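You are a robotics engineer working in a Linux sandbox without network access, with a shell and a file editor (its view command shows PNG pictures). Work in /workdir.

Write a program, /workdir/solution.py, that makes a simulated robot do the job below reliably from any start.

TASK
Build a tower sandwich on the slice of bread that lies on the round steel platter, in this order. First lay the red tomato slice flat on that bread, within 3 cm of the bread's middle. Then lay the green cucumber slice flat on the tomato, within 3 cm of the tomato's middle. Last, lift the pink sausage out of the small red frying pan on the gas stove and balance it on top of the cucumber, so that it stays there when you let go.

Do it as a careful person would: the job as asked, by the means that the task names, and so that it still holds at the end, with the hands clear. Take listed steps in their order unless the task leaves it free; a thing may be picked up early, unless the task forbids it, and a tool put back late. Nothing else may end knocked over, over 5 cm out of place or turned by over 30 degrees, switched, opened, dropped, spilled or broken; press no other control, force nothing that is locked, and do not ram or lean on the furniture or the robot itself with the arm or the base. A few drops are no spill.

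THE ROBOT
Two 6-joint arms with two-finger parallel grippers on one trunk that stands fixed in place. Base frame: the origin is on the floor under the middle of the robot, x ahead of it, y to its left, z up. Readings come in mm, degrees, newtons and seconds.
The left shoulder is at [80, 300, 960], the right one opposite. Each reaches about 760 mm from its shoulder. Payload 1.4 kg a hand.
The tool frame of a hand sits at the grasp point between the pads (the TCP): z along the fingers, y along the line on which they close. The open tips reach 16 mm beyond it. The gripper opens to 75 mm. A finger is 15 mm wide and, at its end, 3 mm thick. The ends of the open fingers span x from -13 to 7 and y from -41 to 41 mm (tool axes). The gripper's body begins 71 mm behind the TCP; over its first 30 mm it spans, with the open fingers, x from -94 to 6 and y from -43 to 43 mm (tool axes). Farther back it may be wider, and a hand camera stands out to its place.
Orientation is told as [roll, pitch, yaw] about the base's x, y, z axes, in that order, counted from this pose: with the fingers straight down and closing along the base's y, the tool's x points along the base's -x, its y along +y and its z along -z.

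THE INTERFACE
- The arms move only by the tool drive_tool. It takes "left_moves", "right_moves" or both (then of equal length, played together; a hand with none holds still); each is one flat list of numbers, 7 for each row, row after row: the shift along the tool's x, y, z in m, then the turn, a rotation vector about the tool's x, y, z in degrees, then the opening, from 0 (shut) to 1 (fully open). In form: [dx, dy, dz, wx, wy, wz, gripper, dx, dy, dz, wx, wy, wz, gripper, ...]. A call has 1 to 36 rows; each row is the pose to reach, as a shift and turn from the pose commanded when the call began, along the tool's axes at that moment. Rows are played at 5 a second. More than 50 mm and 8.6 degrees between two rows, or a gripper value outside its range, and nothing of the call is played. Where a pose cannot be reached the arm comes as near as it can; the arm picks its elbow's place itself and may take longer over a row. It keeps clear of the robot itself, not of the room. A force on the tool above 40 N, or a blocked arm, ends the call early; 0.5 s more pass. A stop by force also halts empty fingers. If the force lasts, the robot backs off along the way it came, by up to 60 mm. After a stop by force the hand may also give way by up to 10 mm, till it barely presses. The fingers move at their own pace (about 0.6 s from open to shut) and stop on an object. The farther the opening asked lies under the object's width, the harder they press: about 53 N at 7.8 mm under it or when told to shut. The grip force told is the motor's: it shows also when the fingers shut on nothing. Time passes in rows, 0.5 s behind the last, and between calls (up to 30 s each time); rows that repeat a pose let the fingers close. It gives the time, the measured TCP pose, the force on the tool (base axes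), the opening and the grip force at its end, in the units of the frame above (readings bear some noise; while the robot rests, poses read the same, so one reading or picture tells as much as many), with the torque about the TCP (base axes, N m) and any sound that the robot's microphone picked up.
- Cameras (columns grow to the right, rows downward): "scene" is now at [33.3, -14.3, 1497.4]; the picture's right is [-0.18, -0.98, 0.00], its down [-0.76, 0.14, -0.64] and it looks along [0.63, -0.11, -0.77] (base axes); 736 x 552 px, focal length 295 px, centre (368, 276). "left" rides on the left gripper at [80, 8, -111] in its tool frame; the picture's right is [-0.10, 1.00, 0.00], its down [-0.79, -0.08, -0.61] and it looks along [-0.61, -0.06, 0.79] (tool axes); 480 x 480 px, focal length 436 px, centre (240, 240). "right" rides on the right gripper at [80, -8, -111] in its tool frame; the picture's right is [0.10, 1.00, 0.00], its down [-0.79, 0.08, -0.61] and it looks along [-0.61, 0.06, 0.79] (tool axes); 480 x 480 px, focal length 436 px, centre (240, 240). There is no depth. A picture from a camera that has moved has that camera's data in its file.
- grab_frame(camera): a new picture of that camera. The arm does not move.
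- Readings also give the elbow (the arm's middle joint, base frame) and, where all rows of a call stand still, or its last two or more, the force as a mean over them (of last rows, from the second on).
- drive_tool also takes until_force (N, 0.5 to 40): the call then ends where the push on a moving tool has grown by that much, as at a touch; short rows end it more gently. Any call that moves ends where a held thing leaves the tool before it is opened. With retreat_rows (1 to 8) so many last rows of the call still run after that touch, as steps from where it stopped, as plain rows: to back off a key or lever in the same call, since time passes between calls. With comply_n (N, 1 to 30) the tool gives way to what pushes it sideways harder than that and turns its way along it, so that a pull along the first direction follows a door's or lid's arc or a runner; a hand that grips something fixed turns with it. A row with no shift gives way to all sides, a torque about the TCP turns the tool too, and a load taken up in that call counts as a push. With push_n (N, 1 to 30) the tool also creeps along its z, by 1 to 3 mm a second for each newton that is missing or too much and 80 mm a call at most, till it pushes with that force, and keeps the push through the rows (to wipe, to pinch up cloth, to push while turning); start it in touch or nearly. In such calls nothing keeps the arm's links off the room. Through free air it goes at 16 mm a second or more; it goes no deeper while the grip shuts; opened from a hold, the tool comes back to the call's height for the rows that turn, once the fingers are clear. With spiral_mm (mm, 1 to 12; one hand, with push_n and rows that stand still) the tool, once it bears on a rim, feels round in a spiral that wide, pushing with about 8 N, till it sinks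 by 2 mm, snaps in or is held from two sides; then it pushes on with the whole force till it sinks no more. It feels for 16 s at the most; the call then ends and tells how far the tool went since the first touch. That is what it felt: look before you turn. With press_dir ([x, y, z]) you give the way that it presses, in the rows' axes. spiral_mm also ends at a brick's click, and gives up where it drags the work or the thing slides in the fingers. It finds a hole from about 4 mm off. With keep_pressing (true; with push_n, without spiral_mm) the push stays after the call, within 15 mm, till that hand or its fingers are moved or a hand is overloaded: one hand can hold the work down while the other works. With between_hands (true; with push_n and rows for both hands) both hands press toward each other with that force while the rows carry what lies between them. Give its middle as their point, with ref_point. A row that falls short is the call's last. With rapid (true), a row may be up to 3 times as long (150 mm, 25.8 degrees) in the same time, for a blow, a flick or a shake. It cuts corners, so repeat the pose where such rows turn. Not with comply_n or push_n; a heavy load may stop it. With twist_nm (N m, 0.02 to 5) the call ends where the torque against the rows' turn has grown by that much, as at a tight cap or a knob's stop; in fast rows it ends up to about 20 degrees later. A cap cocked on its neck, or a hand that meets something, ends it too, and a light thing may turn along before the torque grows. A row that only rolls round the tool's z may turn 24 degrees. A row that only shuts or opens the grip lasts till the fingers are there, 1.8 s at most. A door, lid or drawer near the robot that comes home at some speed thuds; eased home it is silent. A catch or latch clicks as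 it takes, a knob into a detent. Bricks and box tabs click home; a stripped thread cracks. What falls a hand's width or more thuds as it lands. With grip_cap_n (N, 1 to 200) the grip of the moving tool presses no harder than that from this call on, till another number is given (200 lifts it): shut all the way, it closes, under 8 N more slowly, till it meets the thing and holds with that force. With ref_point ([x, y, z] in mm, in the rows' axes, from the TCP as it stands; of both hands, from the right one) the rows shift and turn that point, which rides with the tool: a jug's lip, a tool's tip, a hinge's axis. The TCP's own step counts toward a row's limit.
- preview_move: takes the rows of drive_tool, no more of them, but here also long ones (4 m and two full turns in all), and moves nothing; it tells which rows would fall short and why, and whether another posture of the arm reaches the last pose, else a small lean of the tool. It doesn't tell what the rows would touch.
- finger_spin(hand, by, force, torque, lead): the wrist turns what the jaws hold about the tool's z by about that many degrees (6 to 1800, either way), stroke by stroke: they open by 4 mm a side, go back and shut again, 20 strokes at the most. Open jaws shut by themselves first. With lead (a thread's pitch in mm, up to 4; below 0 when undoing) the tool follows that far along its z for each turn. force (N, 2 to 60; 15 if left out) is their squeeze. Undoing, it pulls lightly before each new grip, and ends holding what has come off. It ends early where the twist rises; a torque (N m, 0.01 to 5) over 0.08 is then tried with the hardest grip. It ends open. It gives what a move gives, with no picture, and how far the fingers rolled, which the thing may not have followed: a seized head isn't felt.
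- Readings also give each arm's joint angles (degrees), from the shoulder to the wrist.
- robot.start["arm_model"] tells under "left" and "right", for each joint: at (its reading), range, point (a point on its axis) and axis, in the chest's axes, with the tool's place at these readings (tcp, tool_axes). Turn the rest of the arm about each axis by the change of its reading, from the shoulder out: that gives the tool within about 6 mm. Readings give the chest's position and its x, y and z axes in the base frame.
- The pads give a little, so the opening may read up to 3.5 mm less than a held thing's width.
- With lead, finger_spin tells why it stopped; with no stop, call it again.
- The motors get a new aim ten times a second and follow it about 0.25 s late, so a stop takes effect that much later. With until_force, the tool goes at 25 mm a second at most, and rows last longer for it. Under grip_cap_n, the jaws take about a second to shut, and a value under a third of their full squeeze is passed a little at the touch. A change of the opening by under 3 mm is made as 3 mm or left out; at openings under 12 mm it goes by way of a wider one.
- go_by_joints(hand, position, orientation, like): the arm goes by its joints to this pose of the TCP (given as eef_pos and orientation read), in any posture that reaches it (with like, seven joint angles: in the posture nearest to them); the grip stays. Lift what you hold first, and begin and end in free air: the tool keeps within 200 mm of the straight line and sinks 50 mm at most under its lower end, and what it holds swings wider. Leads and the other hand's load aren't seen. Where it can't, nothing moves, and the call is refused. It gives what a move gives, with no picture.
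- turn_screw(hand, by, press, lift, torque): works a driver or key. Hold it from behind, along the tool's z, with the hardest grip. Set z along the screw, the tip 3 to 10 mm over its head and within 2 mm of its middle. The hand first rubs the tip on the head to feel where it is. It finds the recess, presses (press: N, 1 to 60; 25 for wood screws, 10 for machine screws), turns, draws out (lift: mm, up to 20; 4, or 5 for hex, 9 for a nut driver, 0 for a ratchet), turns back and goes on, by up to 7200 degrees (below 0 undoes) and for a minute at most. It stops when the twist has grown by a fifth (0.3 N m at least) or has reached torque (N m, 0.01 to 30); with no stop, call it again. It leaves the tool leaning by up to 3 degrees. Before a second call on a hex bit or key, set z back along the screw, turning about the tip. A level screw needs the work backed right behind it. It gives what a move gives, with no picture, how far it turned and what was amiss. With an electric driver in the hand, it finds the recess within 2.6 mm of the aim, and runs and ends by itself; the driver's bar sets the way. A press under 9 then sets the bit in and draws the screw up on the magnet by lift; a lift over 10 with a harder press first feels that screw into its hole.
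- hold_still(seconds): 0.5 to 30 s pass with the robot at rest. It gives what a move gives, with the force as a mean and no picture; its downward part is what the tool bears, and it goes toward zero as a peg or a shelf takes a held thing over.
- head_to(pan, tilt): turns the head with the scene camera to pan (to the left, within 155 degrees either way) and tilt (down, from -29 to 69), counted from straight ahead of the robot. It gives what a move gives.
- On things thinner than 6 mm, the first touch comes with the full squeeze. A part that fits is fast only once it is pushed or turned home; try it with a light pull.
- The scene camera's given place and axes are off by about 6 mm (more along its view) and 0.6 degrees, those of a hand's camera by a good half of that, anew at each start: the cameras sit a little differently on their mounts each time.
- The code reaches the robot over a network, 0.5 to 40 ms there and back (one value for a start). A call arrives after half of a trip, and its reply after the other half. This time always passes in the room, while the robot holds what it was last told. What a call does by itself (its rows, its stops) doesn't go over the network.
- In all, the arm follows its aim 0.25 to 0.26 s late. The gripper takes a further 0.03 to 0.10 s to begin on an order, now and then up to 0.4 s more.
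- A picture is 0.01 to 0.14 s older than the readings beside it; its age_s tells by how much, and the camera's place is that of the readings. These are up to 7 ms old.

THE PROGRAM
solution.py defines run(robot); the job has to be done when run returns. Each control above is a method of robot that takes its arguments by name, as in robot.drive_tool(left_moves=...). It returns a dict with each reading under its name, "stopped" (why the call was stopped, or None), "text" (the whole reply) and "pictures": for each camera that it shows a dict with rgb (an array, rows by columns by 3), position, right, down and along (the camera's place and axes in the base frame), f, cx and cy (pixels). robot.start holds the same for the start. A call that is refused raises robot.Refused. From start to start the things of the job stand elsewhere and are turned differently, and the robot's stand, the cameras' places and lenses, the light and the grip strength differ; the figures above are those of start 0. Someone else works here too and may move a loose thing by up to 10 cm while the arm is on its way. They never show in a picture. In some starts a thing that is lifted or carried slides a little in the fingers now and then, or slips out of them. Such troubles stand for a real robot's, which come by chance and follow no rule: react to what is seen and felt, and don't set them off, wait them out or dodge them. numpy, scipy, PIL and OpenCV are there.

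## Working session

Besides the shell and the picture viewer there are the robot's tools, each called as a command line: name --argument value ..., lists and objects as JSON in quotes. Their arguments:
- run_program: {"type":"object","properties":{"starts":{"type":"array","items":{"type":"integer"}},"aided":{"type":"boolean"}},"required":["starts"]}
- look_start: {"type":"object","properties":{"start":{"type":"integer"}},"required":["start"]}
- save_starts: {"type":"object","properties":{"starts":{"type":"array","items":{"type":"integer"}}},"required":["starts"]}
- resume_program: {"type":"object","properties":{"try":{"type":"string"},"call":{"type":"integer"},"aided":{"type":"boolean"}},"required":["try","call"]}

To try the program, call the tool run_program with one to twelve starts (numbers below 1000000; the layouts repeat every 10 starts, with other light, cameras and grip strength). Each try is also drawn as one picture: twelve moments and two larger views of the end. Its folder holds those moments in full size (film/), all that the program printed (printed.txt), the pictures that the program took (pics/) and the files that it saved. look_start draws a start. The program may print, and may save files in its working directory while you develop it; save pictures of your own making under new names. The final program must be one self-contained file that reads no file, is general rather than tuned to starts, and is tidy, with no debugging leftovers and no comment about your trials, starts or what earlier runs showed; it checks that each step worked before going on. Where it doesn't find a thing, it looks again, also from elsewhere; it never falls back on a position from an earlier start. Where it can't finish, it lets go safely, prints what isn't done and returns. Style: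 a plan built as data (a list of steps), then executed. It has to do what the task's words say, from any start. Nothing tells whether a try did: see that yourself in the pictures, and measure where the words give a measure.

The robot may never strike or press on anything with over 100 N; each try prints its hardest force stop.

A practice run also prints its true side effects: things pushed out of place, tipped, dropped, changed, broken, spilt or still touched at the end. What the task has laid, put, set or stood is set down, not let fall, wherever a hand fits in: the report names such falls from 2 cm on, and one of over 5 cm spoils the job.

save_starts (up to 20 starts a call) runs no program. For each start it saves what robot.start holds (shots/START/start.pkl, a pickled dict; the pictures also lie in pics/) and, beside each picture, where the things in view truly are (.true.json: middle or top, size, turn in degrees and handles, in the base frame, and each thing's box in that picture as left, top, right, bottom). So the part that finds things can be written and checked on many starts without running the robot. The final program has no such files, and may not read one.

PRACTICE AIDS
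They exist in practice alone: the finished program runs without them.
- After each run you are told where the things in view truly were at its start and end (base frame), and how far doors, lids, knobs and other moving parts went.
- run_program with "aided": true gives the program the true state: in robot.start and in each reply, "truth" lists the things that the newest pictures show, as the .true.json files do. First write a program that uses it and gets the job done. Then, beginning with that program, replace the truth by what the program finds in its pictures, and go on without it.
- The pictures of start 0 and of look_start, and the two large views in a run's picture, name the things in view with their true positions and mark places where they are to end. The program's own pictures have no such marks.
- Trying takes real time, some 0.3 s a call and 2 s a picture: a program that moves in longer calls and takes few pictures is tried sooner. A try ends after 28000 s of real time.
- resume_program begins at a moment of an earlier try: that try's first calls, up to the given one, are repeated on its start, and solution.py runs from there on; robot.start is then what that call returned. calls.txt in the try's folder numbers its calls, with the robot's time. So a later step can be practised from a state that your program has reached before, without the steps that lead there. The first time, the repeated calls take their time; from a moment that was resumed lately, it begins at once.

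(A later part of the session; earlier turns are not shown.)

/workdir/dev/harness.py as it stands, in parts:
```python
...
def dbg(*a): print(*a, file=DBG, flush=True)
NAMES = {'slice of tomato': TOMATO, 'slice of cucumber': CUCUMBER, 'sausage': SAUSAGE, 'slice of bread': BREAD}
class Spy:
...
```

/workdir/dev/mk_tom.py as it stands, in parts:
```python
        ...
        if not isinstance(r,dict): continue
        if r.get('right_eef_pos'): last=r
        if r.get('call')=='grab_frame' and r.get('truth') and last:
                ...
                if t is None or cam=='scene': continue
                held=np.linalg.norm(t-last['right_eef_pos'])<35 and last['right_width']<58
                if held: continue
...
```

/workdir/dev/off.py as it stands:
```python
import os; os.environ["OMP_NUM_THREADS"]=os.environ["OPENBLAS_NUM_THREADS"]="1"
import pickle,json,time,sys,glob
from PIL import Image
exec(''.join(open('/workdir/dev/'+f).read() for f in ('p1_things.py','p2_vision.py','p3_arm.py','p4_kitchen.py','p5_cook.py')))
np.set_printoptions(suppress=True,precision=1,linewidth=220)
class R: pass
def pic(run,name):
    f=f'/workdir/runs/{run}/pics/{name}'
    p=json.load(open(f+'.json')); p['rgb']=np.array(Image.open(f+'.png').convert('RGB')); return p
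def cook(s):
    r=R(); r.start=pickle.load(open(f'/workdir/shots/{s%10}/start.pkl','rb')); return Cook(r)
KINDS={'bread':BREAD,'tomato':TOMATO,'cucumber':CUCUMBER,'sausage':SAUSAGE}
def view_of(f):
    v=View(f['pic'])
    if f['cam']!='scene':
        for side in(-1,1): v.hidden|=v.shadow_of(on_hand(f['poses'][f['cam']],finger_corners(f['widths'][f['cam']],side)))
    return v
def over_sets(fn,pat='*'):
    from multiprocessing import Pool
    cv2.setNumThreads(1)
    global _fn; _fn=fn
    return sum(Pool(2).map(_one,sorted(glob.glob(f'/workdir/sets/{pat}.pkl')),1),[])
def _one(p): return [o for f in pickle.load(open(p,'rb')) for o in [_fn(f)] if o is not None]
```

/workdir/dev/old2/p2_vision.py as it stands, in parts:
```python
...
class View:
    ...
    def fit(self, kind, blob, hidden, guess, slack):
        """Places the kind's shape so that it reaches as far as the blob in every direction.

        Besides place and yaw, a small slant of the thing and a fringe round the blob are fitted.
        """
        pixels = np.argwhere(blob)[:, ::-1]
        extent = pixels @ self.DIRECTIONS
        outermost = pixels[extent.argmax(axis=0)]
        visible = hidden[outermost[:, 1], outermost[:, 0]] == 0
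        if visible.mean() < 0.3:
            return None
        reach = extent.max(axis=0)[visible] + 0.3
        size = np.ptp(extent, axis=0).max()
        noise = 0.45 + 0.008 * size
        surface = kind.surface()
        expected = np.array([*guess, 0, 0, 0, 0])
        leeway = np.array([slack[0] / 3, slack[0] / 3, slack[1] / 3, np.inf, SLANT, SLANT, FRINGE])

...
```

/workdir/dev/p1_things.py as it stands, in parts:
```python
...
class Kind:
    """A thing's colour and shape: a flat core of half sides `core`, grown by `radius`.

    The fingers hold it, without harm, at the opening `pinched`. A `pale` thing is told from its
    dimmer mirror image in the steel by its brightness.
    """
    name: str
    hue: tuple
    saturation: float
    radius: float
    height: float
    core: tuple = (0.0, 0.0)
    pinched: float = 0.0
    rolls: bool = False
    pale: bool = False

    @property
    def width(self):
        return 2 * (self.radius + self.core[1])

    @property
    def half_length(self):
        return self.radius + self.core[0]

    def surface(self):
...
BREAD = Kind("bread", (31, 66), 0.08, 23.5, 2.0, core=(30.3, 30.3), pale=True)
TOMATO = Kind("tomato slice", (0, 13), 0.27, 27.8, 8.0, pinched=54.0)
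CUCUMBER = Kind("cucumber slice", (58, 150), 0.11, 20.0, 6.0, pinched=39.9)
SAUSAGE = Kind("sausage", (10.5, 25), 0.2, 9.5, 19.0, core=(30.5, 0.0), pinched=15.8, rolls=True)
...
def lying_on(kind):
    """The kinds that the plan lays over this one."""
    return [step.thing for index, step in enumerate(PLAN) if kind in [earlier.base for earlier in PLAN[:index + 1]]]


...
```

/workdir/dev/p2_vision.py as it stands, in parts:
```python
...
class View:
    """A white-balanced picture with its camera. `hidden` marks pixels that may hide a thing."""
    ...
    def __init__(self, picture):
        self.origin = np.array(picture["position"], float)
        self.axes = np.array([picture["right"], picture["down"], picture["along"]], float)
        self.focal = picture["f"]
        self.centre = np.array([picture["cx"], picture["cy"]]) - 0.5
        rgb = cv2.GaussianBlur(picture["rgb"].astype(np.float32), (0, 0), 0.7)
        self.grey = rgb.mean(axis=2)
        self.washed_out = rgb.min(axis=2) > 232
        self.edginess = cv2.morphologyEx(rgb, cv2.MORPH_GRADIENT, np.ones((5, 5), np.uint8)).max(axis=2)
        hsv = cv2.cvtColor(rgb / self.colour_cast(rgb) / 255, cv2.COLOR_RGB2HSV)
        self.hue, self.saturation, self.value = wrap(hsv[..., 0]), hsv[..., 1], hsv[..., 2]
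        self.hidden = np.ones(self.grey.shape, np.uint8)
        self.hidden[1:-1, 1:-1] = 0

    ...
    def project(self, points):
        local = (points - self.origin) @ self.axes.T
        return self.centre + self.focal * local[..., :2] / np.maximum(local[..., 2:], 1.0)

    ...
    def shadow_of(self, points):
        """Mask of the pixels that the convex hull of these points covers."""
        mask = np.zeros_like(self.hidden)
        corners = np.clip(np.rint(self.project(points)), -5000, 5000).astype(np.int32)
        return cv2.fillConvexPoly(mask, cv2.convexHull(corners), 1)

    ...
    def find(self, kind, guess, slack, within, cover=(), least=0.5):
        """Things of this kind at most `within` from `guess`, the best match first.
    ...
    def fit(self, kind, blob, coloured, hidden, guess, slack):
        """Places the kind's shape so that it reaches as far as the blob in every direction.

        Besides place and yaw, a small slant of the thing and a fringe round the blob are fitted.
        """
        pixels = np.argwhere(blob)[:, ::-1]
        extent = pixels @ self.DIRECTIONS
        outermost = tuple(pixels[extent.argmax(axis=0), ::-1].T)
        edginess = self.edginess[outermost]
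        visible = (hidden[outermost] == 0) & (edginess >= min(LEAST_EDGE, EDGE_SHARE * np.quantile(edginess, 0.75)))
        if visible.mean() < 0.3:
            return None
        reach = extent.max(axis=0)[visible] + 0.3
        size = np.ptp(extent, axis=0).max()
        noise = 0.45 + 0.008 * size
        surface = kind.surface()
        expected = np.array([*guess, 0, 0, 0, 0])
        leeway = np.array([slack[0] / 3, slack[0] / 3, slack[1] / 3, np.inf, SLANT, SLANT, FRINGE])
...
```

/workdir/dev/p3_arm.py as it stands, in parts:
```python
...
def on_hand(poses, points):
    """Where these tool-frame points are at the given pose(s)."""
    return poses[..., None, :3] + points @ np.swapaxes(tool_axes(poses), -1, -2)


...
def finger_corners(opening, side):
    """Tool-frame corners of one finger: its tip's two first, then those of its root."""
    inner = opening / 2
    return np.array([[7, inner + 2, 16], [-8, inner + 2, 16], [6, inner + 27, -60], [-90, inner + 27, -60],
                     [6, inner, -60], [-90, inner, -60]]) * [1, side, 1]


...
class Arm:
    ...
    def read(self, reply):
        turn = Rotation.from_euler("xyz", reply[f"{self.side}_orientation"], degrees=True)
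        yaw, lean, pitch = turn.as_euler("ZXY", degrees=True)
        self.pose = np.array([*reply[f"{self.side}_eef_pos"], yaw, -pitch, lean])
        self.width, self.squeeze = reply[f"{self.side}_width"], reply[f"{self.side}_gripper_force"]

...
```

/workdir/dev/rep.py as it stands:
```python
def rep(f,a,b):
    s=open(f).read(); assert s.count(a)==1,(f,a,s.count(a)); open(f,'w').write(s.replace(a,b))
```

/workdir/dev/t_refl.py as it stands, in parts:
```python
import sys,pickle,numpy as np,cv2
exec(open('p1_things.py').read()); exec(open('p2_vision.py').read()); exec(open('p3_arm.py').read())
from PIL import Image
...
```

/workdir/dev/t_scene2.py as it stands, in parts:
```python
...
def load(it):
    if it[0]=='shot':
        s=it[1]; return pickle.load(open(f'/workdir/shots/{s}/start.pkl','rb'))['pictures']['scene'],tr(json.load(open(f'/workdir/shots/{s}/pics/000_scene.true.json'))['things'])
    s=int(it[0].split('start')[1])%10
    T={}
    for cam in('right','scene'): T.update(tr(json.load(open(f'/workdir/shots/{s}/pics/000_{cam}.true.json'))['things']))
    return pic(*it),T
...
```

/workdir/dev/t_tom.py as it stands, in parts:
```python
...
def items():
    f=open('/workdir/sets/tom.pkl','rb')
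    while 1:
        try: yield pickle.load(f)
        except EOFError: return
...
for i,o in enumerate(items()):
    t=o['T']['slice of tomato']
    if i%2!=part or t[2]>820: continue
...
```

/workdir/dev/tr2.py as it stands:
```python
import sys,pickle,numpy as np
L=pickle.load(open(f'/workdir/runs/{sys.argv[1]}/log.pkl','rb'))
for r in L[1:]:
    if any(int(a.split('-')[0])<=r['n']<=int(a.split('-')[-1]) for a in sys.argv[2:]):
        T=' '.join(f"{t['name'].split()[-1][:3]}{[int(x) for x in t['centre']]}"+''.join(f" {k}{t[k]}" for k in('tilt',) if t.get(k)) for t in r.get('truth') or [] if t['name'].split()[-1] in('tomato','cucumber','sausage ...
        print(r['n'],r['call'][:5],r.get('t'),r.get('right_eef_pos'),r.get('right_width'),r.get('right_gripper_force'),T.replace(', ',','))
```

View /workdir/view/a.png

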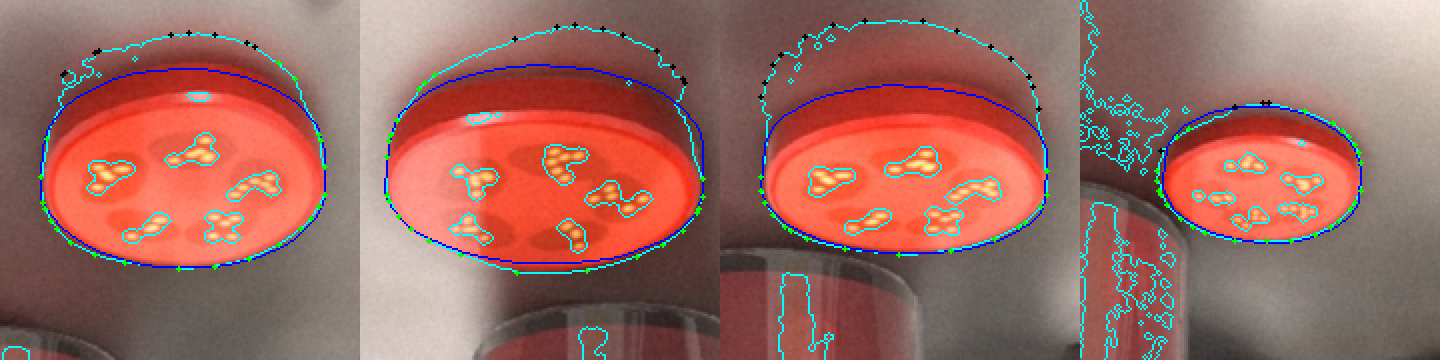

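```bash
cd /workdir/dev; cat > t_all.py <<'P'
import sys,pickle,numpy as np,cv2
cv2.setNumThreads(1)
exec(open('p1_things.py').read()); exec(open('p2_vision.py').read()); exec(open('p3_arm.py').read())
def items():
    f=open('/workdir/sets/tom.pkl','rb')
    while 1:
        try: yield pickle.load(f)
        except EOFError: return
part=int(sys.argv[1]); res=[]
LV=eval(sys.argv[2])
N={'slice of tomato': TOMATO, 'slice of cucumber': CUCUMBER, 'sausage': SAUSAGE, 'slice of bread': BREAD}
for i,o in enumerate(items()):
    if (i//2)%4 or i%2!=part or o['run']<'02': 
        if not(i%2==part and o['T']['slice of tomato'][2]<820): continue
    v=View(o['pic']); l=o['last']; side=o['cam']
    yaw,lean,pitch=Rotation.from_euler('xyz',l[side+'_orientation'],degrees=True).as_euler('ZXY',degrees=True); pose=np.array([*l[side+'_eef_pos'],yaw,-pitch,lean])
    for s in(-1,1): v.hidden|=v.shadow_of(on_hand(pose,finger_corners(l[side+'_width'],s)))
    for name,K in N.items():
        t=o['T'].get(name)
        if t is None or np.linalg.norm(t-v.origin)>430 or (np.abs(v.project(t)-240)>230).any(): continue
        if np.linalg.norm(t-l['right_eef_pos'])<35 and l['right_width']<K.pinched+4: continue
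        row=dict(i=i,kind=K.name,cam=side,run=o['run'],n=o['n'],t=t,pose=pose,dist=np.linalg.norm(t-v.origin),fits={})
        for lv in LV:
            LEAST_EDGE,EDGE_SHARE=lv
            f=v.find(K,t+0.,(60,25),60,lying_on(K))
            row['fits'][lv]=(f[0].middle-t,f[0].match,f[0].merit) if f else None
        res.append(row)
pickle.dump(res,open(f'/tmp/all{part}.pkl','wb'))
P
cat > t_all2.py <<'P'
import pickle,numpy as np,collections
R=pickle.load(open('/tmp/all0.pkl','rb'))+pickle.load(open('/tmp/all1.pkl','rb')); R.sort(key=lambda r:r['i'])
def al(r,e): y=np.radians(r['pose'][3]); return np.array([e[0]*np.cos(y)+e[1]*np.sin(y),-e[0]*np.sin(y)+e[1]*np.cos(y),e[2]])
G=collections.defaultdict(list)
for r in R: G[r['kind'],r['cam'],r['kind'][0]=='t' and r['t'][2]<820].append(r)
for g,rs in sorted(G.items()):
    print(g,len(rs)); l0=list(rs[0]['fits'])[0]
    for lv in rs[0]['fits']:
        E=np.array([[*al(r,r['fits'][lv][0]),*r['fits'][lv][1:]] for r in rs if r['fits'][lv]])
        if not len(E): continue
        ch=[np.linalg.norm(r['fits'][lv][0]-r['fits'][l0][0]) for r in rs if r['fits'][lv] and r['fits'][l0]]
        print('  ',lv,'found',len(E),'mean',E.mean(0)[:3].round(1).tolist(),'sd',E.std(0)[:3].round(1).tolist(),'m<.95',(E[:,3]<.95).sum(),'m<.7',(E[:,3]<.7).sum(),'merit<.75',(E[:,4]<.75).sum(),'changed>3',(np.array(ch)>3).sum())
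P
export OMP_NUM_THREADS=1 OPENBLAS_NUM_THREADS=1; A="[(0,1),(30,1),(30,.4),(999,.4)]"; time (timeout 560 python t_all.py 0 "$A" & timeout 560 python t_all.py 1 "$A"; wait); python t_all2.py
```

```text
('bread', 'left', False) 86
   (0, 1) found 86 mean [3.0, -3.1, 7.8] sd [7.9, 4.1, 10.9] m<.95 15 m<.7 1 merit<.75 4 changed>3 0
   (30, 1) found 86 mean [3.0, -3.2, 7.8] sd [7.6, 4.0, 10.7] m<.95 14 m<.7 0 merit<.75 3 changed>3 4
   (30, 0.4) found 86 mean [3.0, -3.2, 7.9] sd [7.6, 4.0, 10.7] m<.95 14 m<.7 0 merit<.75 3 changed>3 4
   (999, 0.4) found 86 mean [3.0, -3.2, 7.8] sd [7.8, 4.0, 10.6] m<.95 13 m<.7 0 merit<.75 4 changed>3 6
('bread', 'right', False) 306
   (0, 1) found 267 mean [5.1, 7.8, 7.9] sd [7.8, 7.6, 6.2] m<.95 134 m<.7 19 merit<.75 50 changed>3 0
   (30, 1) found 263 mean [5.2, 7.8, 8.0] sd [6.8, 7.1, 5.9] m<.95 132 m<.7 24 merit<.75 51 changed>3 13
   (30, 0.4) found 263 mean [5.2, 7.8, 8.0] sd [6.8, 7.1, 5.9] m<.95 132 m<.7 24 merit<.75 50 changed>3 13
   (999, 0.4) found 261 mean [5.3, 7.8, 7.9] sd [6.9, 6.9, 5.8] m<.95 132 m<.7 23 merit<.75 49 changed>3 17
('cucumber slice', 'left', False) 43
   (0, 1) found 41 mean [13.1, -3.7, -1.5] sd [11.8, 3.7, 8.9] m<.95 32 m<.7 12 merit<.75 17 changed>3 0
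   (30, 1) found 39 mean [12.7, -3.7, -1.6] sd [11.8, 3.7, 9.1] m<.95 31 m<.7 14 merit<.75 18 changed>3 0
   (30, 0.4) found 40 mean [12.7, -3.8, -1.6] sd [11.7, 3.7, 9.0] m<.95 31 m<.7 15 merit<.75 19 changed>3 0
   (999, 0.4) found 40 mean [12.9, -3.8, -1.6] sd [11.2, 3.7, 9.1] m<.95 32 m<.7 19 merit<.75 24 changed>3 1
('cucumber slice', 'right', False) 244
   (0, 1) found 224 mean [5.3, 6.4, 0.7] sd [8.7, 6.1, 6.7] m<.95 89 m<.7 24 merit<.75 54 changed>3 0
   (30, 1) found 224 mean [5.5, 6.6, 0.6] sd [9.3, 6.3, 6.9] m<.95 98 m<.7 32 merit<.75 65 changed>3 9
   (30, 0.4) found 224 mean [5.2, 6.5, 0.7] sd [8.7, 6.2, 6.7] m<.95 96 m<.7 30 merit<.75 61 changed>3 6
   (999, 0.4) found 219 mean [5.0, 6.6, 0.8] sd [8.6, 6.2, 6.6] m<.95 97 m<.7 34 merit<.75 63 changed>3 12
('sausage', 'left', False) 1
   (0, 1) found 1 mean [3.5, -7.4, 0.8] sd [0.0, 0.0, 0.0] m<.95 1 m<.7 0 merit<.75 1 changed>3 0
   (30, 1) found 1 mean [3.9, -7.3, 0.7] sd [0.0, 0.0, 0.0] m<.95 1 m<.7 0 merit<.75 1 changed>3 0
   (30, 0.4) found 1 mean [3.9, -7.3, 0.7] sd [0.0, 0.0, 0.0] m<.95 1 m<.7 0 merit<.75 1 changed>3 0
   (999, 0.4) found 1 mean [3.6, -7.1, 0.7] sd [0.0, 0.0, 0.0] m<.95 1 m<.7 0 merit<.75 1 changed>3 0
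('sausage', 'right', False) 131
   (0, 1) found 120 mean [-0.6, 3.2, 7.1] sd [10.6, 5.7, 9.6] m<.95 48 m<.7 4 merit<.75 40 changed>3 0
   (30, 1) found 120 mean [-0.6, 3.1, 7.0] sd [10.5, 5.6, 9.7] m<.95 44 m<.7 2 merit<.75 39 changed>3 9
   (30, 0.4) found 120 mean [-0.6, 3.1, 7.0] sd [10.4, 5.6, 9.6] m<.95 46 m<.7 2 merit<.75 39 changed>3 9
   (999, 0.4) found 117 mean [-0.6, 3.1, 7.1] sd [9.1, 5.6, 9.2] m<.95 40 m<.7 2 merit<.75 37 changed>3 13
('tomato slice', 'left', np.False_) 86
   (0, 1) found 70 mean [1.2, -3.2, 1.0] sd [9.8, 4.0, 9.9] m<.95 61 m<.7 24 merit<.75 38 changed>3 0
   (30, 1) found 70 mean [1.2, -3.2, 1.0] sd [9.8, 4.0, 9.9] m<.95 61 m<.7 24 merit<.75 38 changed>3 0
   (30, 0.4) found 70 mean [1.2, -3.2, 1.0] sd [9.8, 4.0, 9.9] m<.95 61 m<.7 24 merit<.75 38 changed>3 0
   (999, 0.4) found 70 mean [1.2, -3.2, 1.0] sd [9.8, 4.0, 9.9] m<.95 61 m<.7 24 merit<.75 38 changed>3 0
('tomato slice', 'right', np.False_) 311
   (0, 1) found 268 mean [3.3, 7.8, 3.6] sd [6.0, 6.0, 6.8] m<.95 143 m<.7 10 merit<.75 27 changed>3 0
   (30, 1) found 268 mean [3.3, 7.8, 3.6] sd [6.0, 6.0, 6.8] m<.95 142 m<.7 10 merit<.75 27 changed>3 0
   (30, 0.4) found 268 mean [3.3, 7.8, 3.6] sd [6.0, 6.0, 6.8] m<.95 142 m<.7 10 merit<.75 27 changed>3 0
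   (999, 0.4) found 268 mean [3.3, 7.8, 3.6] sd [6.0, 6.0, 6.8] m<.95 142 m<.7 10 merit<.75 27 changed>3 0
('tomato slice', 'right', np.True_) 341
   (0, 1) found 341 mean [0.5, -1.0, 1.8] sd [5.9, 5.5, 6.3] m<.95 113 m<.7 9 merit<.75 46 changed>3 0
   (30, 1) found 341 mean [0.7, -1.1, 1.9] sd [5.7, 5.5, 6.3] m<.95 77 m<.7 7 merit<.75 34 changed>3 6
   (30, 0.4) found 341 mean [0.7, -1.1, 1.9] sd [5.7, 5.5, 6.3] m<.95 76 m<.7 7 merit<.75 34 changed>3 6
   (999, 0.4) found 337 mean [0.6, -1.0, 2.0] sd [5.5, 5.4, 6.0] m<.95 81 m<.7 3 merit<.75 33 changed>3 7
real	3m9.947s
user	6m10.372s
sys	0m0.853s
```

```bash
cd /workdir/dev; cp p2_prev.txt p2_vision.py; cp p1_prev.txt p1_things.py; python - <<'P'
from rep import rep
f='p1_things.py'
rep(f,'''    The fingers hold it, without harm, at the opening `pinched`. A `pale` thing is told from its
    dimmer mirror image in the steel by its brightness.
''','''    The fingers hold it, without harm, at the opening `pinched`. From its mirror image in the steel
    a `pale` thing is told by its brightness, a vivid one by the least contrast at its `edge`.
''')
rep(f,'''    pale: bool = False
''','''    pale: bool = False
    edge: float = 0.0
''')
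rep(f,'8.0, pinched=54.0)','8.0, pinched=54.0, edge=32.0)')
f='p2_vision.py'
rep(f,'''        self.washed_out = rgb.min(axis=2) > 232
''','''        self.washed_out = rgb.min(axis=2) > 232
        self.contrast = cv2.morphologyEx(rgb, cv2.MORPH_GRADIENT, np.ones((5, 5), np.uint8)).max(axis=2)
''')
rep(f,'''        outermost = pixels[extent.argmax(axis=0)]
        visible = hidden[outermost[:, 1], outermost[:, 0]] == 0
''','''        outermost = tuple(pixels[extent.argmax(axis=0), ::-1].T)
        visible = (hidden[outermost] == 0) & (self.contrast[outermost] >= kind.edge)
''')
P
cat t_scene2.py | head -40; sed -n 1,200p ../runs/046_start497/debug.txt | grep "^  #" | sed -n 4,34p | cut -c1-140; python tr2.py 046_start497 24-36 | cut -c1-90
```

```text
import os; os.environ['OMP_NUM_THREADS']=os.environ['OPENBLAS_NUM_THREADS']='1'
exec(open('/workdir/dev/off.py').read())
cv2.setNumThreads(1)
from multiprocessing import Pool
NM={BREAD:'slice of bread',TOMATO:'slice of tomato',CUCUMBER:'slice of cucumber',SAUSAGE:'sausage'}
def tr(things): return {t['name']:np.array(t['centre']) for t in things if not('bread' in t['name'] and (t['centre'][2]>900 or t['centre'][1]>150))}
def items():
    out=[('shot',s) for s in sorted(map(int,os.listdir('/workdir/shots')))]
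    for d in sorted(glob.glob('/workdir/runs/0[2-9]*')):
        fs=sorted(glob.glob(d+'/pics/00[1-9]_scene.png'))
        out+=[(d.split('/')[-1],f.split('/')[-1][:-4]) for f in fs]
    return out
def load(it):
    if it[0]=='shot':
        s=it[1]; return pickle.load(open(f'/workdir/shots/{s}/start.pkl','rb'))['pictures']['scene'],tr(json.load(open(f'/workdir/shots/{s}/pics/000_scene.true.json'))['things'])
    s=int(it[0].split('start')[1])%10
    T={}
    for cam in('right','scene'): T.update(tr(json.load(open(f'/workdir/shots/{s}/pics/000_{cam}.true.json'))['things']))
    return pic(*it),T
def test(it):
    p,T=load(it); v=View(p); K=Kitchen(np.array([60.,-300,0])); out=[]; bad=False
    for kind,nm in NM.items():
        a=K.recognise(v,kind,3); X=T.get(nm)
        if a is None: out.append(nm.split()[-1][:3]+('-MISS' if X is not None else '.')); bad|=X is not None
        elif X is None: out.append(nm.split()[-1][:3]+f'?{a.middle[:2].round()}')
        else:
            e=apart(a.middle,X); out.append(nm.split()[-1][:3]+f' {e:.0f}/{a.match:.2f}'+('WRONG' if e>45 else '')); bad|=e>45
    return it,bad,' '.join(out)
if __name__=='__main__':
    res=Pool(os.cpu_count()).map(test,items())
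    for it,bad,o in res:
        if bad or '-v' in sys.argv: print(it,o)
    print(len(res),'pictures',sum(r[1] for r in res),'bad')
  #9 t31 at [ 461.9 -437.   854.6    1.4   20.3    0.3] lag [-0.   1.7 -4.1] w 75.1 F [3.8, -0.8, -0.5] 0.1
  #11 t32 at [ 469.9 -443.8  845.1    1.    21.7   -0.4] lag [-0.1  0.7  3.1] w 75.1 F [1.2, 0.2, 0.4] 0.0
  #12 t32 at [ 472.3 -443.6  844.5    1.1   22.2   -0.6] lag [2.3 0.4 5.5] w 75.1 F [0.2, -0.9, 1.5] 0.1
  #13 t33 at [ 471.  -443.5  841.6    1.    22.2   -0.6] lag [2.4 0.  5.6] w 75.1 F [2.2, -1.4, 1.0] 0.2
  #14 t34 at [ 471.2 -443.9  840.1    1.    22.3   -0.6] lag [ 3.3 -0.8  7.1] w 75.1 F [-0.5, -0.6, 2.9] 0.2
  #15 t35 at [ 469.  -442.6  836.3    1.    22.2   -0.6] lag [ 1.8 -0.1  6.3] w 75.1 F [0.0, -0.5, 2.1] 0.1
  #16 t36 at [ 470.  -443.   832.7    1.    22.1   -0.5] lag [ 2.3 -0.4  5.7] w 75.1 F [-0.3, 0.4, 1.7] 0.0
  #17 t36 at [ 470.2 -443.3  830.7    1.1   22.3   -0.6] lag [ 2.5 -0.8  6.7] w 75.1 F [0.2, -0.1, 1.6] 0.1
  #18 t37 at [ 469.6 -442.9  826.8    1.    22.2   -0.6] lag [ 2.1 -0.7  5.8] w 75.1 F [0.3, -0.1, 1.4] 0.1
  #19 t38 at [ 469.8 -443.   823.3    1.    22.2   -0.6] lag [ 2.2 -0.8  5.3] w 75.1 F [0.1, 0.1, 2.4] 0.1
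  #20 t38 at [ 470.5 -442.6  820.4    1.1   22.2   -0.6] lag [ 2.9 -0.4  5.4] w 75.1 F [0.6, -0.3, 1.7] 0.0
  #21 t39 at [ 470.2 -443.5  819.7    1.1   22.3   -0.6] lag [ 2.7 -1.2  7.7] w 74.7 F [0.4, 0.1, 4.1] 0.0
  #22 t40 at [ 470.5 -442.5  819.6    1.1   22.3   -0.6] lag [ 3.  -0.4 10.6] w 74.7 F [0.7, -1.0, 5.4] 0.0
  #23 t41 at [ 470.5 -443.1  819.5    1.    22.3   -0.6] lag [ 3.2 -0.9 13.5] w 74.7 F [0.2, -0.2, 6.6] 0.1
  #24 t42 at [ 470.5 -443.2  819.2    0.9   22.3   -0.6] lag [ 3.3 -1.  16.2] w 74.7 F [0.3, 0.1, 8.2] 0.0
  #25 t42 at [ 470.4 -443.   820.2    0.9   22.3   -0.6] lag [ 3.2 -0.9  6.2] w 74.7 F [1.4, -1.0, 2.6] 0.1
  #26 t43 at [ 470.4 -443.   820.1    0.9   22.3   -0.6] lag [ 3.2 -0.9  6.1] w 74.7 F [0.7, -0.6, 4.0] 0.0
  #27 t44 at [ 470.8 -444.6  819.7    0.8   22.5   -1.1] lag [ 3.6 -2.5  5.7] w 64.0 F [0.2, -0.7, 3.0] 0.0
  #28 t45 at [ 470.9 -444.7  819.7    0.8   22.5   -1.2] lag [ 3.7 -2.6  5.7] w 59.9 F [2.4, -1.3, 1.4] 0.2
  #29 t46 at [ 470.9 -444.8  819.6    0.8   22.5   -1.2] lag [ 3.7 -2.7  5.6] w 57.0 F [1.0, -0.9, 2.7] 0.6
  #30 t48 at [ 471.1 -444.1  819.7    0.9   22.6   -1. ] lag [ 3.9 -2.   5.7] w 51.1 F [2.8, -0.9, 2.0] 2.2
  #31 t50 at [ 456.5 -440.6  847.2    0.6   20.7    0. ] lag [-2.7  1.4 -8.8] w 54.0 F [0.7, 1.0, -2.8] 0.0
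  #32 t51 at [ 456.6 -440.7  847.3    0.6   20.7    0. ] lag [-2.6  1.3 -8.7] w 54.0 F [0.2, 0.7, -1.9] 0.1
  #33 t52 at [ 456.6 -440.7  847.4    0.6   20.7    0. ] lag [-2.6  1.3 -8.6] w 54.0 F [0.7, 0.5, -2.3] 0.1
  #34 t54 at [ 456.7 -440.8  847.5    0.6   20.7    0. ] lag [-2.5  1.2 -8.5] w 54.0 F [1.1, 0.2, -1.7] 0.0
  #35 t55 at [ 456.8 -441.   847.6    0.9   20.8   -0.1] lag [-2.4  1.  -8.4] w 51.1 F [0.3, 0.1, -2.6] 0.1
  #36 t56 at [ 456.8 -441.   847.7    0.9   20.8   -0.1] lag [-2.4  1.  -8.3] w 51.1 F [1.2, 0.4, -1.4] 0.0
  #37 t57 at [ 457.  -441.3  847.9    0.9   20.8   -0.1] lag [-2.2  0.7 -8.1] w 51.1 F [0.8, 0.3, -1.3] 0.0
  #38 t58 at [ 457.  -441.3  848.     0.9   20.8   -0.1] lag [-2.2  0.7 -8. ] w 51.1 F [0.3, 1.0, -2.3] 0.0
  #39 t59 at [ 457.1 -441.4  848.1    0.9   20.8   -0.1] lag [-2.1  0.6 -7.9] w 51.1 F [-0.5, 0.7, -2.6] 0.1
  #40 t60 at [ 457.3 -441.2  848.9    0.7   20.9   -0.2] lag [-1.9  0.8 -7.1] w 47.4 F [2.8, -0.6, -2.1] 0.0
24 drive 41.5 [470.5, -443.2, 819.2] 74.7 0.0 tom[473,-439,804] bre[418,23,824] cuc[370,-1
25 drive 42.2 [470.4, -443.0, 820.2] 74.7 0.1 tom[473,-439,804] bre[418,23,824] cuc[370,-1
26 drive 43.0 [470.4, -443.0, 820.1] 74.7 0.0 tom[473,-439,804] bre[418,23,824] cuc[370,-1
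27 drive 44.1 [470.8, -444.6, 819.7] 64.0 0.0 tom[473,-439,804] bre[418,23,824] cuc[370,-1
28 drive 45.3 [470.9, -444.7, 819.7] 59.9 0.2 tom[473,-441,804] bre[418,23,824] cuc[370,-1
29 drive 46.4 [470.9, -444.8, 819.6] 57.0 0.6 tom[473,-442,804] bre[418,23,824] cuc[370,-1
30 drive 48.3 [471.1, -444.1, 819.7] 51.1 2.2 tom[473,-441,804] bre[418,23,824] cuc[370,-1
31 drive 50.2 [456.5, -440.6, 847.2] 54.0 0.0 tom[462,-435,804] bre[418,23,824] cuc[370,-1
32 drive 51.4 [456.6, -440.7, 847.3] 54.0 0.1 tom[462,-435,804] bre[418,23,824] cuc[370,-1
33 drive 52.5 [456.6, -440.7, 847.4] 54.0 0.1 tom[462,-435,804] bre[418,23,824] cuc[370,-1
34 drive 53.6 [456.7, -440.8, 847.5] 54.0 0.0 tom[462,-435,804] bre[418,23,824] cuc[370,-1
35 drive 54.8 [456.8, -441.0, 847.6] 51.1 0.1 tom[462,-435,804] bre[418,23,824] cuc[370,-1
36 drive 55.9 [456.8, -441.0, 847.7] 51.1 0.0 tom[462,-435,804] bre[418,23,824] cuc[370,-1
```

```bash
cd /workdir/dev; sed -n 27,34p ../runs/046_start497/calls.txt | cut -c1-400; python - <<'P'
import pickle
L=pickle.load(open('/workdir/runs/046_start497/log.pkl','rb'))
for r in L[1:]:
    if r['n'] in(30,31): print(r['text'][:700]); print()
P
grep -h "PINCH tom" ../runs/04[3-6]*/debug.txt | awk '{print $3,$4,$5}' | tr '\n' ';'; time python t_scene2.py
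```

```text
27 44.1 s drive_tool
28 45.3 s drive_tool
29 46.4 s drive_tool
30 48.3 s drive_tool
31 50.2 s drive_tool
32 51.4 s drive_tool
33 52.5 s drive_tool
34 53.6 s drive_tool
t: 48.3
left_eef_pos: [339.8, 177.7, 968.5]
left_orientation: [0.2, -40.8, -64.8]
left_ft_force: [-1.3, 0.1, -0.1]
left_mean force: [-0.81, 0.19, 0.29]
left_torque: [0.03, 0.0, 0.04]
left_width: 75.1
left_gripper_force: 0.0
left_joint angles: [12.4, -11.4, 0.0, 122.1, 41.4, 59.0, -44.4]
left_elbow: [29.0, 307.1, 1218.9]
right_eef_pos: [471.1, -444.1, 819.7]
right_orientation: [-1.1, -22.6, 1.3]
right_ft_force: [2.8, -0.9, 2.0]
right_mean force: [1.28, -0.59, 2.09]
right_torque: [-0.07, 0.05, 0.07]
right_width: 51.1
right_gripper_force: 2.2
right_joint angles: [-20.0, 33.2, 0.0, 99.4, 25.8, 83.0, -19.8]
right_elbow: [214.8, -355.9, 1180.9]
right joints allow a turn about the tool's z of: [140

t: 50.2
left_eef_pos: [339.8, 177.6, 968.4]
left_orientation: [0.2, -40.8, -64.8]
left_ft_force: [-1.0, -0.3, 0.4]
left_torque: [0.02, 0.01, 0.03]
left_width: 75.1
left_gripper_force: 0.1
left_joint angles: [12.4, -11.4, 0.0, 122.1, 41.4, 59.0, -44.4]
left_elbow: [29.0, 307.1, 1218.9]
right_eef_pos: [456.5, -440.6, 847.2]
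right_orientation: [0.0, -20.7, 0.6]
right_ft_force: [0.7, 1.0, -2.8]
right_torque: [-0.02, 0.0, -0.07]
right_width: 54.0
right_gripper_force: 0.0
right_joint angles: [-20.4, 29.2, 0.0, 98.4, 32.9, 82.8, -19.7]
right_elbow: [200.0, -352.0, 1190.1]
right joints allow a turn about the tool's z of: [140.0, -100.0]
chest position: [-0.1, 0.2, 960.1]
chest axes: [[1.0, 0.0, 0.0]

True 54.4 0.7;True 54.2 1.5;True 53.2 0.9;True 53.5 1.7;True 53.3 1.4;True 46.8 10.0;True 53.2 1.4;True 52.5 1.7;True 53.4 1.1;True 53.5 1.9;True 52.5 2.1;True 52.4 1.5;True 53.2 1.3;False 47.8 0.1;True 53.0 0.8;True 52.5 1.8;True 52.5 1.6;True 52.9 3.3;True 53.1 1.4;True 53.4 1.1;True 53.9 1.2;True 53.9 1.4;True 52.6 1.2;False 47.5 0.4;True 53.2 0.9;True 53.3 1.1;True 53.8 0.9;True 53.3 1.5;False 47.2 0.1;False 47.2 0.0;True 51.1 0.6;False 47.9 0.0;True 53.2 1.6;True 54.0 0.6;True 53.3 1.1;True 53.2 2.0;True 53.2 1.5;True 51.1 2.2;True 54.4 0.8;('shot', 0) bre 21/1.00 tom-MISS cuc-MISS sau.
('shot', 2) bre 18/1.00 tom 19/0.97 cuc 13/1.00 sau-MISS
('shot', 3) bre 14/1.00 tom 22/0.89 cuc 12/1.00 sau-MISS
('shot', 4) bre-MISS tom 8/1.00 cuc-MISS sau.
('shot', 5) bre-MISS tom 13/1.00 cuc 16/1.00 sau 15/1.00
('shot', 6) bre-MISS tom 12/1.00 cuc 15/1.00 sau.
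('shot', 7) bre-MISS tom 8/1.00 cuc 4/1.00 sau-MISS
('shot', 9) bre 9/0.83 tom 251/0.74WRONG cuc 5/1.00 sau-MISS
('shot', 10) bre-MISS tom-MISS cuc-MISS sau.
('shot', 11) bre 11/1.00 tom-MISS cuc 11/1.00 sau-MISS
('shot', 13) bre 6/0.83 tom 13/0.78 cuc 7/1.00 sau-MISS
('shot', 14) bre-MISS tom 3/1.00 cuc 6/1.00 sau 6/1.00
('shot', 15) bre 6/0.86 tom 7/0.78 cuc 8/1.00 sau-MISS
('shot', 16) bre-MISS tom 10/0.97 cuc 4/1.00 sau 8/1.00
('shot', 17) bre-MISS tom 12/1.00 cuc 7/1.00 sau 12/1.00
('shot', 18) bre 7/1.00 tom 12/1.00 cuc 6/1.00 sau-MISS
('shot', 19) bre 9/1.00 tom-MISS cuc 11/0.97 sau-MISS
('shot', 300) bre-MISS tom 13/0.81 cuc 16/1.00 sau 15/1.00
('shot', 301) bre 4/1.00 tom 10/1.00 cuc 5/1.00 sau-MISS
('shot', 303) bre 12/1.00 tom 13/0.72 cuc 11/1.00 sau-MISS
('shot', 304) bre-MISS tom 16/1.00 cuc 17/0.86 sau-MISS
('shot', 305) bre-MISS tom 12/1.00 cuc 13/1.00 sau 11/1.00
('shot', 306) bre-MISS tom 7/0.97 cuc 8/1.00 sau 7/1.00
('shot', 307) bre-MISS tom 19/1.00 cuc 8/1.00 sau 17/1.00
('shot', 308) bre 11/1.00 tom 19/1.00 cuc 10/1.00 sau-MISS
('shot', 309) bre 11/0.83 tom-MISS cuc 14/1.00 sau-MISS
('shot', 310) bre 7/1.00 tom-MISS cuc-MISS sau.
('shot', 313) bre 2/0.81 tom 12/0.92 cuc 8/1.00 sau-MISS
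('shot', 314) bre-MISS tom 13/1.00 cuc 16/1.00 sau 16/1.00
('shot', 315) bre 13/1.00 tom 13/0.89 cuc-MISS sau-MISS
('shot', 316) bre-MISS tom 8/1.00 cuc 13/1.00 sau 9/1.00
('shot', 317) bre-MISS tom 6/1.00 cuc 7/1.00 sau 5/1.00
('shot', 318) bre 4/1.00 tom 5/1.00 cuc 3/1.00 sau-MISS
('shot', 319) bre 6/1.00 tom-MISS cuc 10/1.00 sau-MISS
('shot', 320) bre-MISS tom 8/0.94 cuc 15/1.00 sau-MISS
('shot', 321) bre-MISS tom 20/1.00 cuc 7/1.00 sau-MISS
('shot', 322) bre 5/1.00 tom 9/1.00 cuc 8/1.00 sau-MISS
('shot', 323) bre 8/0.83 tom 18/0.83 cuc 9/1.00 sau-MISS
('shot', 324) bre-MISS tom 9/1.00 cuc 15/1.00 sau 11/1.00
('shot', 325) bre-MISS tom 10/1.00 cuc 11/1.00 sau 13/1.00
('shot', 326) bre-MISS tom 8/1.00 cuc 16/1.00 sau.
('shot', 327) bre-MISS tom 10/1.00 cuc 15/1.00 sau.
('shot', 328) bre 8/1.00 tom 9/1.00 cuc 8/1.00 sau-MISS
('shot', 329) bre 11/1.00 tom-MISS cuc 7/1.00 sau-MISS
('shot', 330) bre-MISS tom-MISS cuc 6/1.00 sau 5/1.00
('shot', 331) bre 7/1.00 tom 11/1.00 cuc 6/1.00 sau-MISS
('shot', 333) bre 2/0.90 tom 6/0.75 cuc 8/1.00 sau-MISS
('shot', 334) bre-MISS tom 8/1.00 cuc 1/1.00 sau 3/1.00
('shot', 335) bre-MISS tom 12/1.00 cuc 11/1.00 sau 10/1.00
('shot', 336) bre-MISS tom 6/1.00 cuc 4/1.00 sau 4/1.00
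('shot', 337) bre-MISS tom 15/1.00 cuc 20/1.00 sau.
('shot', 339) bre 6/1.00 tom-MISS cuc 10/1.00 sau-MISS
('shot', 340) bre 10/1.00 tom-MISS cuc 18/1.00 sau 16/1.00
('shot', 341) bre 12/1.00 tom 16/1.00 cuc 8/1.00 sau-MISS
('shot', 342) bre 9/0.94 tom 9/0.81 cuc 12/1.00 sau-MISS
('shot', 343) bre 6/0.83 tom 8/0.92 cuc 12/1.00 sau-MISS
('shot', 344) bre-MISS tom 14/1.00 cuc 4/1.00 sau.
('shot', 345) bre-MISS tom 11/1.00 cuc 19/1.00 sau 15/1.00
('shot', 346) bre-MISS tom 12/1.00 cuc 7/1.00 sau 11/1.00
('shot', 347) bre-MISS tom 5/1.00 cuc 7/1.00 sau 6/1.00
('shot', 348) bre 3/1.00 tom 3/1.00 cuc 6/1.00 sau-MISS
('shot', 349) bre 3/0.97 tom-MISS cuc 2/1.00 sau-MISS
('shot', 350) bre-MISS tom 5/0.81 cuc-MISS sau.
('shot', 351) bre-MISS tom 12/1.00 cuc 2/1.00 sau-MISS
('shot', 353) bre 6/1.00 tom 5/0.83 cuc 12/1.00 sau-MISS
('shot', 354) bre-MISS tom 2/1.00 cuc 8/1.00 sau 5/1.00
('shot', 356) bre-MISS tom 5/0.92 cuc 8/1.00 sau.
('shot', 357) bre-MISS tom 6/1.00 cuc 6/1.00 sau.
('shot', 359) bre 4/0.97 tom-MISS cuc 1/1.00 sau-MISS
('shot', 360) bre 4/1.00 tom-MISS cuc-MISS sau.
('shot', 364) bre-MISS tom 7/1.00 cuc 4/1.00 sau 3/1.00
('shot', 366) bre-MISS tom 9/1.00 cuc 2/1.00 sau 12/1.00
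('shot', 367) bre-MISS tom 7/1.00 cuc 11/1.00 sau 10/1.00
('shot', 368) bre 1/1.00 tom 5/1.00 cuc 5/1.00 sau-MISS
('shot', 369) bre 2/0.83 tom-MISS cuc 10/1.00 sau-MISS
('shot', 370) bre-MISS tom-MISS cuc 3/1.00 sau 8/1.00
('shot', 371) bre-MISS tom 23/1.00 cuc 5/1.00 sau-MISS
('shot', 373) bre 9/1.00 tom 5/0.81 cuc 12/1.00 sau-MISS
('shot', 374) bre-MISS tom 15/1.00 cuc 13/1.00 sau 10/1.00
('shot', 375) bre-MISS tom 6/0.81 cuc 6/1.00 sau-MISS
('shot', 376) bre-MISS tom 15/1.00 cuc 17/1.00 sau 24/1.00
('shot', 377) bre-MISS tom 7/1.00 cuc 7/1.00 sau-MISS
('shot', 378) bre 16/0.94 tom 17/1.00 cuc 15/1.00 sau-MISS
('shot', 379) bre 7/1.00 tom-MISS cuc 8/1.00 sau-MISS
('020_start0', '005_scene') bre 23/1.00 tom-MISS cuc-MISS sau?[ 766. -350.]
('020_start0', '007_scene') bre 27/1.00 tom-MISS cuc-MISS sau?[ 777. -358.]
('020_start0', '009_scene') bre 19/1.00 tom-MISS cuc-MISS sau?[ 752. -344.]
('021_start0', '005_scene') bre 24/1.00 tom-MISS cuc-MISS sau?[ 766. -350.]
('021_start0', '007_scene') bre 27/1.00 tom-MISS cuc-MISS sau?[ 776. -358.]
('021_start0', '009_scene') bre 18/1.00 tom-MISS cuc-MISS sau?[ 751. -344.]
('022_start110', '005_scene') bre 7/1.00 tom-MISS cuc 4/1.00 sau?[ 726. -348.]
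('022_start115', '005_scene') bre 7/1.00 tom 10/1.00 cuc-MISS sau 9/1.00
('023_start115', '005_scene') bre 7/1.00 tom 9/1.00 cuc-MISS sau 10/1.00
('023_start120', '005_scene') bre 3/1.00 tom-MISS cuc 5/1.00 sau?[ 739. -348.]
('026_start115', '005_scene') bre 7/1.00 tom 10/1.00 cuc-MISS sau 9/1.00
('026_start120', '005_scene') bre 3/1.00 tom-MISS cuc 5/1.00 sau?[ 738. -347.]
('027_start200', '005_scene') bre 13/1.00 tom-MISS cuc 14/1.00 sau?[ 740. -364.]
('027_start200', '007_scene') bre 14/1.00 tom-MISS cuc 15/1.00 sau?[ 735. -365.]
('027_start200', '009_scene') bre 12/1.00 tom-MISS cuc 10/0.75 sau?[ 742. -361.]
('034_start400', '005_scene') bre 3/1.00 tom-MISS cuc 4/1.00 sau?[ 739. -345.]
('034_start409', '005_scene') bre 2/1.00 tom-MISS cuc 6/1.00 sau 7/1.00
('034_start409', '007_scene') bre 3/1.00 tom-MISS cuc 6/1.00 sau 7/1.00
('034_start409', '009_scene') bre 3/1.00 tom-MISS cuc 8/1.00 sau 7/1.00
('039_start410', '005_scene') bre 4/1.00 tom-MISS cuc 2/1.00 sau?[ 726. -347.]
('039_start411', '006_scene') bre-MISS tom 5/1.00 cuc-MISS sau 8/1.00
('039_start411', '008_scene') bre-MISS tom 7/1.00 cuc 11/1.00 sau 10/1.00
('039_start419', '005_scene') bre 5/1.00 tom-MISS cuc 2/1.00 sau 3/1.00
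('039_start419', '007_scene') bre 4/1.00 tom-MISS cuc 1/1.00 sau 2/1.00
('043_start430', '005_scene') bre 15/1.00 tom-MISS cuc 10/1.00 sau?[ 730. -336.]
('043_start439', '005_scene') bre 6/1.00 tom-MISS cuc 7/1.00 sau 7/1.00
('043_start439', '007_scene') bre 7/1.00 tom-MISS cuc 6/1.00 sau 12/1.00
('043_start439', '009_scene') bre 6/1.00 tom-MISS cuc 8/1.00 sau 4/1.00
('043_start451', '005_scene') bre 7/1.00 tom 15/0.82 cuc-MISS sau 8/0.53
('044_start460', '005_scene') bre 11/1.00 tom-MISS cuc 12/0.72 sau?[ 751. -349.]
('044_start469', '005_scene') bre 11/1.00 tom-MISS cuc 9/1.00 sau 3/1.00
('044_start469', '007_scene') bre 12/1.00 tom-MISS cuc 10/1.00 sau 7/1.00
('044_start469', '009_scene') bre 11/1.00 tom-MISS cuc 11/0.92 sau 13/1.00
('046_start481', '005_scene') bre 5/1.00 tom 19/1.00 cuc-MISS sau 18/1.00
230 pictures 118 bad
real	2m50.107s
user	5m27.583s
sys	0m1.605s
```

```bash
cd /workdir/dev; cat > pin2.py <<'P'
import glob,re,sys
for d in sorted(glob.glob('/workdir/runs/0[34]*')):
    if d.split('/')[-1]<sys.argv[1]: continue
    try: L=open(d+'/debug.txt').read().split('\n'); T={int(l.split()[0]):float(l.split()[1]) for l in open(d+'/calls.txt') if l.split()[0].isdigit()}
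    except Exception: continue
    def wf(l):
        m=re.match(r'  #(\d+) t\d+ .* w ([\d.]+) F .*\] ([-\d.]+)$',l)
        return m and f"{m[2]}/{m[3]}"+('*' if T[int(m[1])]-T[int(m[1])-1]>1.6 else '')
    for i,l in enumerate(L):
        if l.startswith('PINCH '+sys.argv[2]):
            b=[wf(x) for x in L[max(0,i-8):i] if wf(x)][-3:]; a=[wf(x) for x in L[i:i+12] if wf(x)][:3]
            print(d[-12:].replace('start',''),' '.join(b),'|',' '.join(x.strip('*') for x in a))
P
python pin2.py 039 tom
```

```text
039_407 54.3/0.5 54.3/0.2 50.6/0.8 | 50.6/1.1 50.6/0.9 50.6/1.3
039_410 60.2/0.1 57.0/0.1 52.5/2.0 | 52.5/1.9 52.5/1.4 52.5/1.6
039_411 59.8/0.2 57.0/0.5 53.8/1.2* | 53.8/1.5 53.8/1.4 53.8/1.6
039_412 60.0/0.1 57.0/1.0 53.2/1.5 | 53.2/0.7 53.2/1.6 53.2/1.6
039_413 60.0/0.0 57.0/0.4 54.1/1.2 | 54.1/0.4 54.1/0.9 54.1/0.7
039_416 60.0/0.0 57.1/0.6 52.2/2.2 | 52.2/1.7 52.2/1.7 52.2/1.7
039_417 60.0/0.1 57.1/0.4 53.9/0.6 | 54.1/0.8 54.1/0.4 54.1/0.8
039_418 59.9/0.1 57.0/0.3 53.2/1.9 | 53.2/1.6 53.2/1.4 53.2/1.6
039_419 59.9/0.1 57.1/0.8 53.2/1.6 | 53.2/1.7 53.2/1.8 53.2/1.1
039_424 60.0/0.0 57.1/0.2 53.4/1.3 | 53.4/1.2 53.4/0.8 53.4/0.8
039_425 59.8/0.0 57.1/0.5 54.1/1.1 | 54.1/1.2 54.1/1.3 54.1/0.7
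039_425 60.2/0.1 57.1/0.2 53.4/0.6 | 53.4/1.2 53.4/1.2 53.4/0.9
039_428 60.3/1.6 57.6/1.3 53.7/1.4 | 53.7/1.2 53.7/1.2 53.7/1.0
043_430 57.1/0.1 54.4/0.3 54.4/0.7 | 54.4/0.9 54.4/0.5 54.4/1.1
043_431 60.0/0.1 57.1/0.5 54.2/1.5 | 54.2/0.7 54.2/0.6 54.2/0.8
043_432 56.9/0.3 53.2/0.9 53.2/0.9 | 53.2/1.8 53.2/1.6 53.2/1.2
043_434 57.2/1.8 53.5/1.7 53.5/1.7 | 53.5/1.5 53.5/0.9 53.5/1.5
043_435 57.0/1.0 53.3/1.4 53.3/1.4 | 53.3/1.3 53.3/1.1 53.3/0.9
043_436 60.1/0.0 56.9/0.4 46.8/10.0* | 54.0/1.0 54.0/0.8 54.0/1.1
043_437 56.8/0.3 53.2/1.4 53.2/1.4 | 53.2/1.2 53.2/1.5 53.2/1.4
043_438 57.2/1.1 52.5/1.7 52.5/1.7 | 52.5/2.0 52.5/1.7 52.5/1.6
043_439 57.0/0.2 53.4/1.1 53.4/1.1 | 53.4/0.9 53.4/1.7 53.4/1.0
043_441 57.0/0.8 53.5/1.9 53.5/1.9 | 53.2/1.6 53.2/1.5 53.2/1.3
043_448 60.0/0.0 57.1/0.5 52.5/2.1 | 52.4/2.1 52.4/1.5 52.4/2.0
043_451 60.0/0.1 57.0/0.7 52.4/1.5 | 52.4/1.0 52.4/1.3 52.4/1.7
044_460 57.0/1.2 53.2/1.3 53.2/1.3 | 53.2/0.9 53.2/2.1 70.2/0.1
044_460 50.8/0.0 50.8/0.1 47.8/0.1 | 47.6/0.0 65.6/0.0 65.6/0.1
044_460 57.6/0.3 53.0/0.8 53.0/0.8 | 53.0/1.4 53.0/1.4 53.0/1.5
044_462 60.0/0.1 57.0/0.3 52.5/1.8 | 52.5/1.9 52.5/2.1 70.5/0.1
044_462 60.0/0.0 57.0/0.8 52.5/1.6 | 52.5/1.9 52.5/1.8 52.5/1.6
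044_464 57.0/0.1 63.5/0.1* 52.9/3.3* | 52.4/1.2 52.4/1.6 52.4/1.6
044_466 59.8/0.0 56.8/0.3 53.1/1.4 | 53.1/1.1 53.1/0.8 53.1/1.4
044_468 57.1/0.1 53.4/1.1 53.4/1.1 | 53.4/1.4 53.4/2.2 53.4/1.5
044_469 60.0/0.1 57.1/0.4 53.9/1.2* | 53.9/1.8 53.9/1.0 69.9/0.0
044_469 56.8/0.8 54.2/0.3* 53.9/1.4* | 53.9/0.9 53.9/1.4 53.9/1.0
045_471 60.1/0.0 57.2/0.5 52.6/1.2 | 52.6/1.6 52.6/1.4 52.6/1.2
045_471 50.4/0.2 50.4/0.0 47.5/0.4 | 47.5/1.0 65.5/0.0 65.5/0.1
045_473 57.1/0.8 53.2/0.9 53.2/0.9 | 53.2/1.4 53.2/0.7 53.2/0.6
045_475 56.9/0.8 53.3/1.1 53.3/1.1 | 53.3/1.5 53.3/1.4 70.2/0.2
045_475 56.9/0.2 53.8/0.9 53.8/0.9 | 53.8/0.5 53.8/0.7 53.8/1.0
045_478 59.8/0.0 57.0/0.5 53.3/1.5 | 53.3/1.2 53.3/1.5 53.3/1.0
046_481 51.1/0.1 51.1/0.1 47.2/0.1 | 47.2/0.2 65.1/0.0 65.1/0.0
046_481 50.0/0.2 50.0/0.2 47.2/0.0 | 46.9/0.1 64.8/0.0 65.1/0.1
046_481 54.2/0.1 54.2/0.0 51.1/0.6 | 51.1/0.1 51.1/0.0 51.1/0.1
046_481 51.1/0.0 51.1/0.0 47.9/0.0 | 47.9/0.3 66.1/0.0 66.1/0.0
046_481 57.0/0.4 53.2/1.6 53.2/1.6 | 53.2/1.3 53.2/0.9 53.2/0.9
046_483 59.9/0.1 57.0/0.9 54.0/0.6 | 54.0/1.2 54.0/0.3 54.0/0.4
046_486 57.0/0.1 53.3/1.1 53.3/1.1 | 53.3/1.5 53.3/1.6 53.3/1.0
046_488 57.1/1.2 53.2/2.0 53.2/2.0 | 53.2/1.4 53.2/1.0 53.2/1.7
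046_492 57.0/0.1 53.2/1.5 53.2/1.5 | 53.2/1.8 53.2/1.7 53.2/1.5
046_497 59.9/0.2 57.0/0.6 51.1/2.2* | 54.0/0.0 54.0/0.1 54.0/0.1
046_497 59.9/0.1 57.0/0.0 54.4/0.8* | 54.4/0.1 54.4/0.9 54.4/0.7
```

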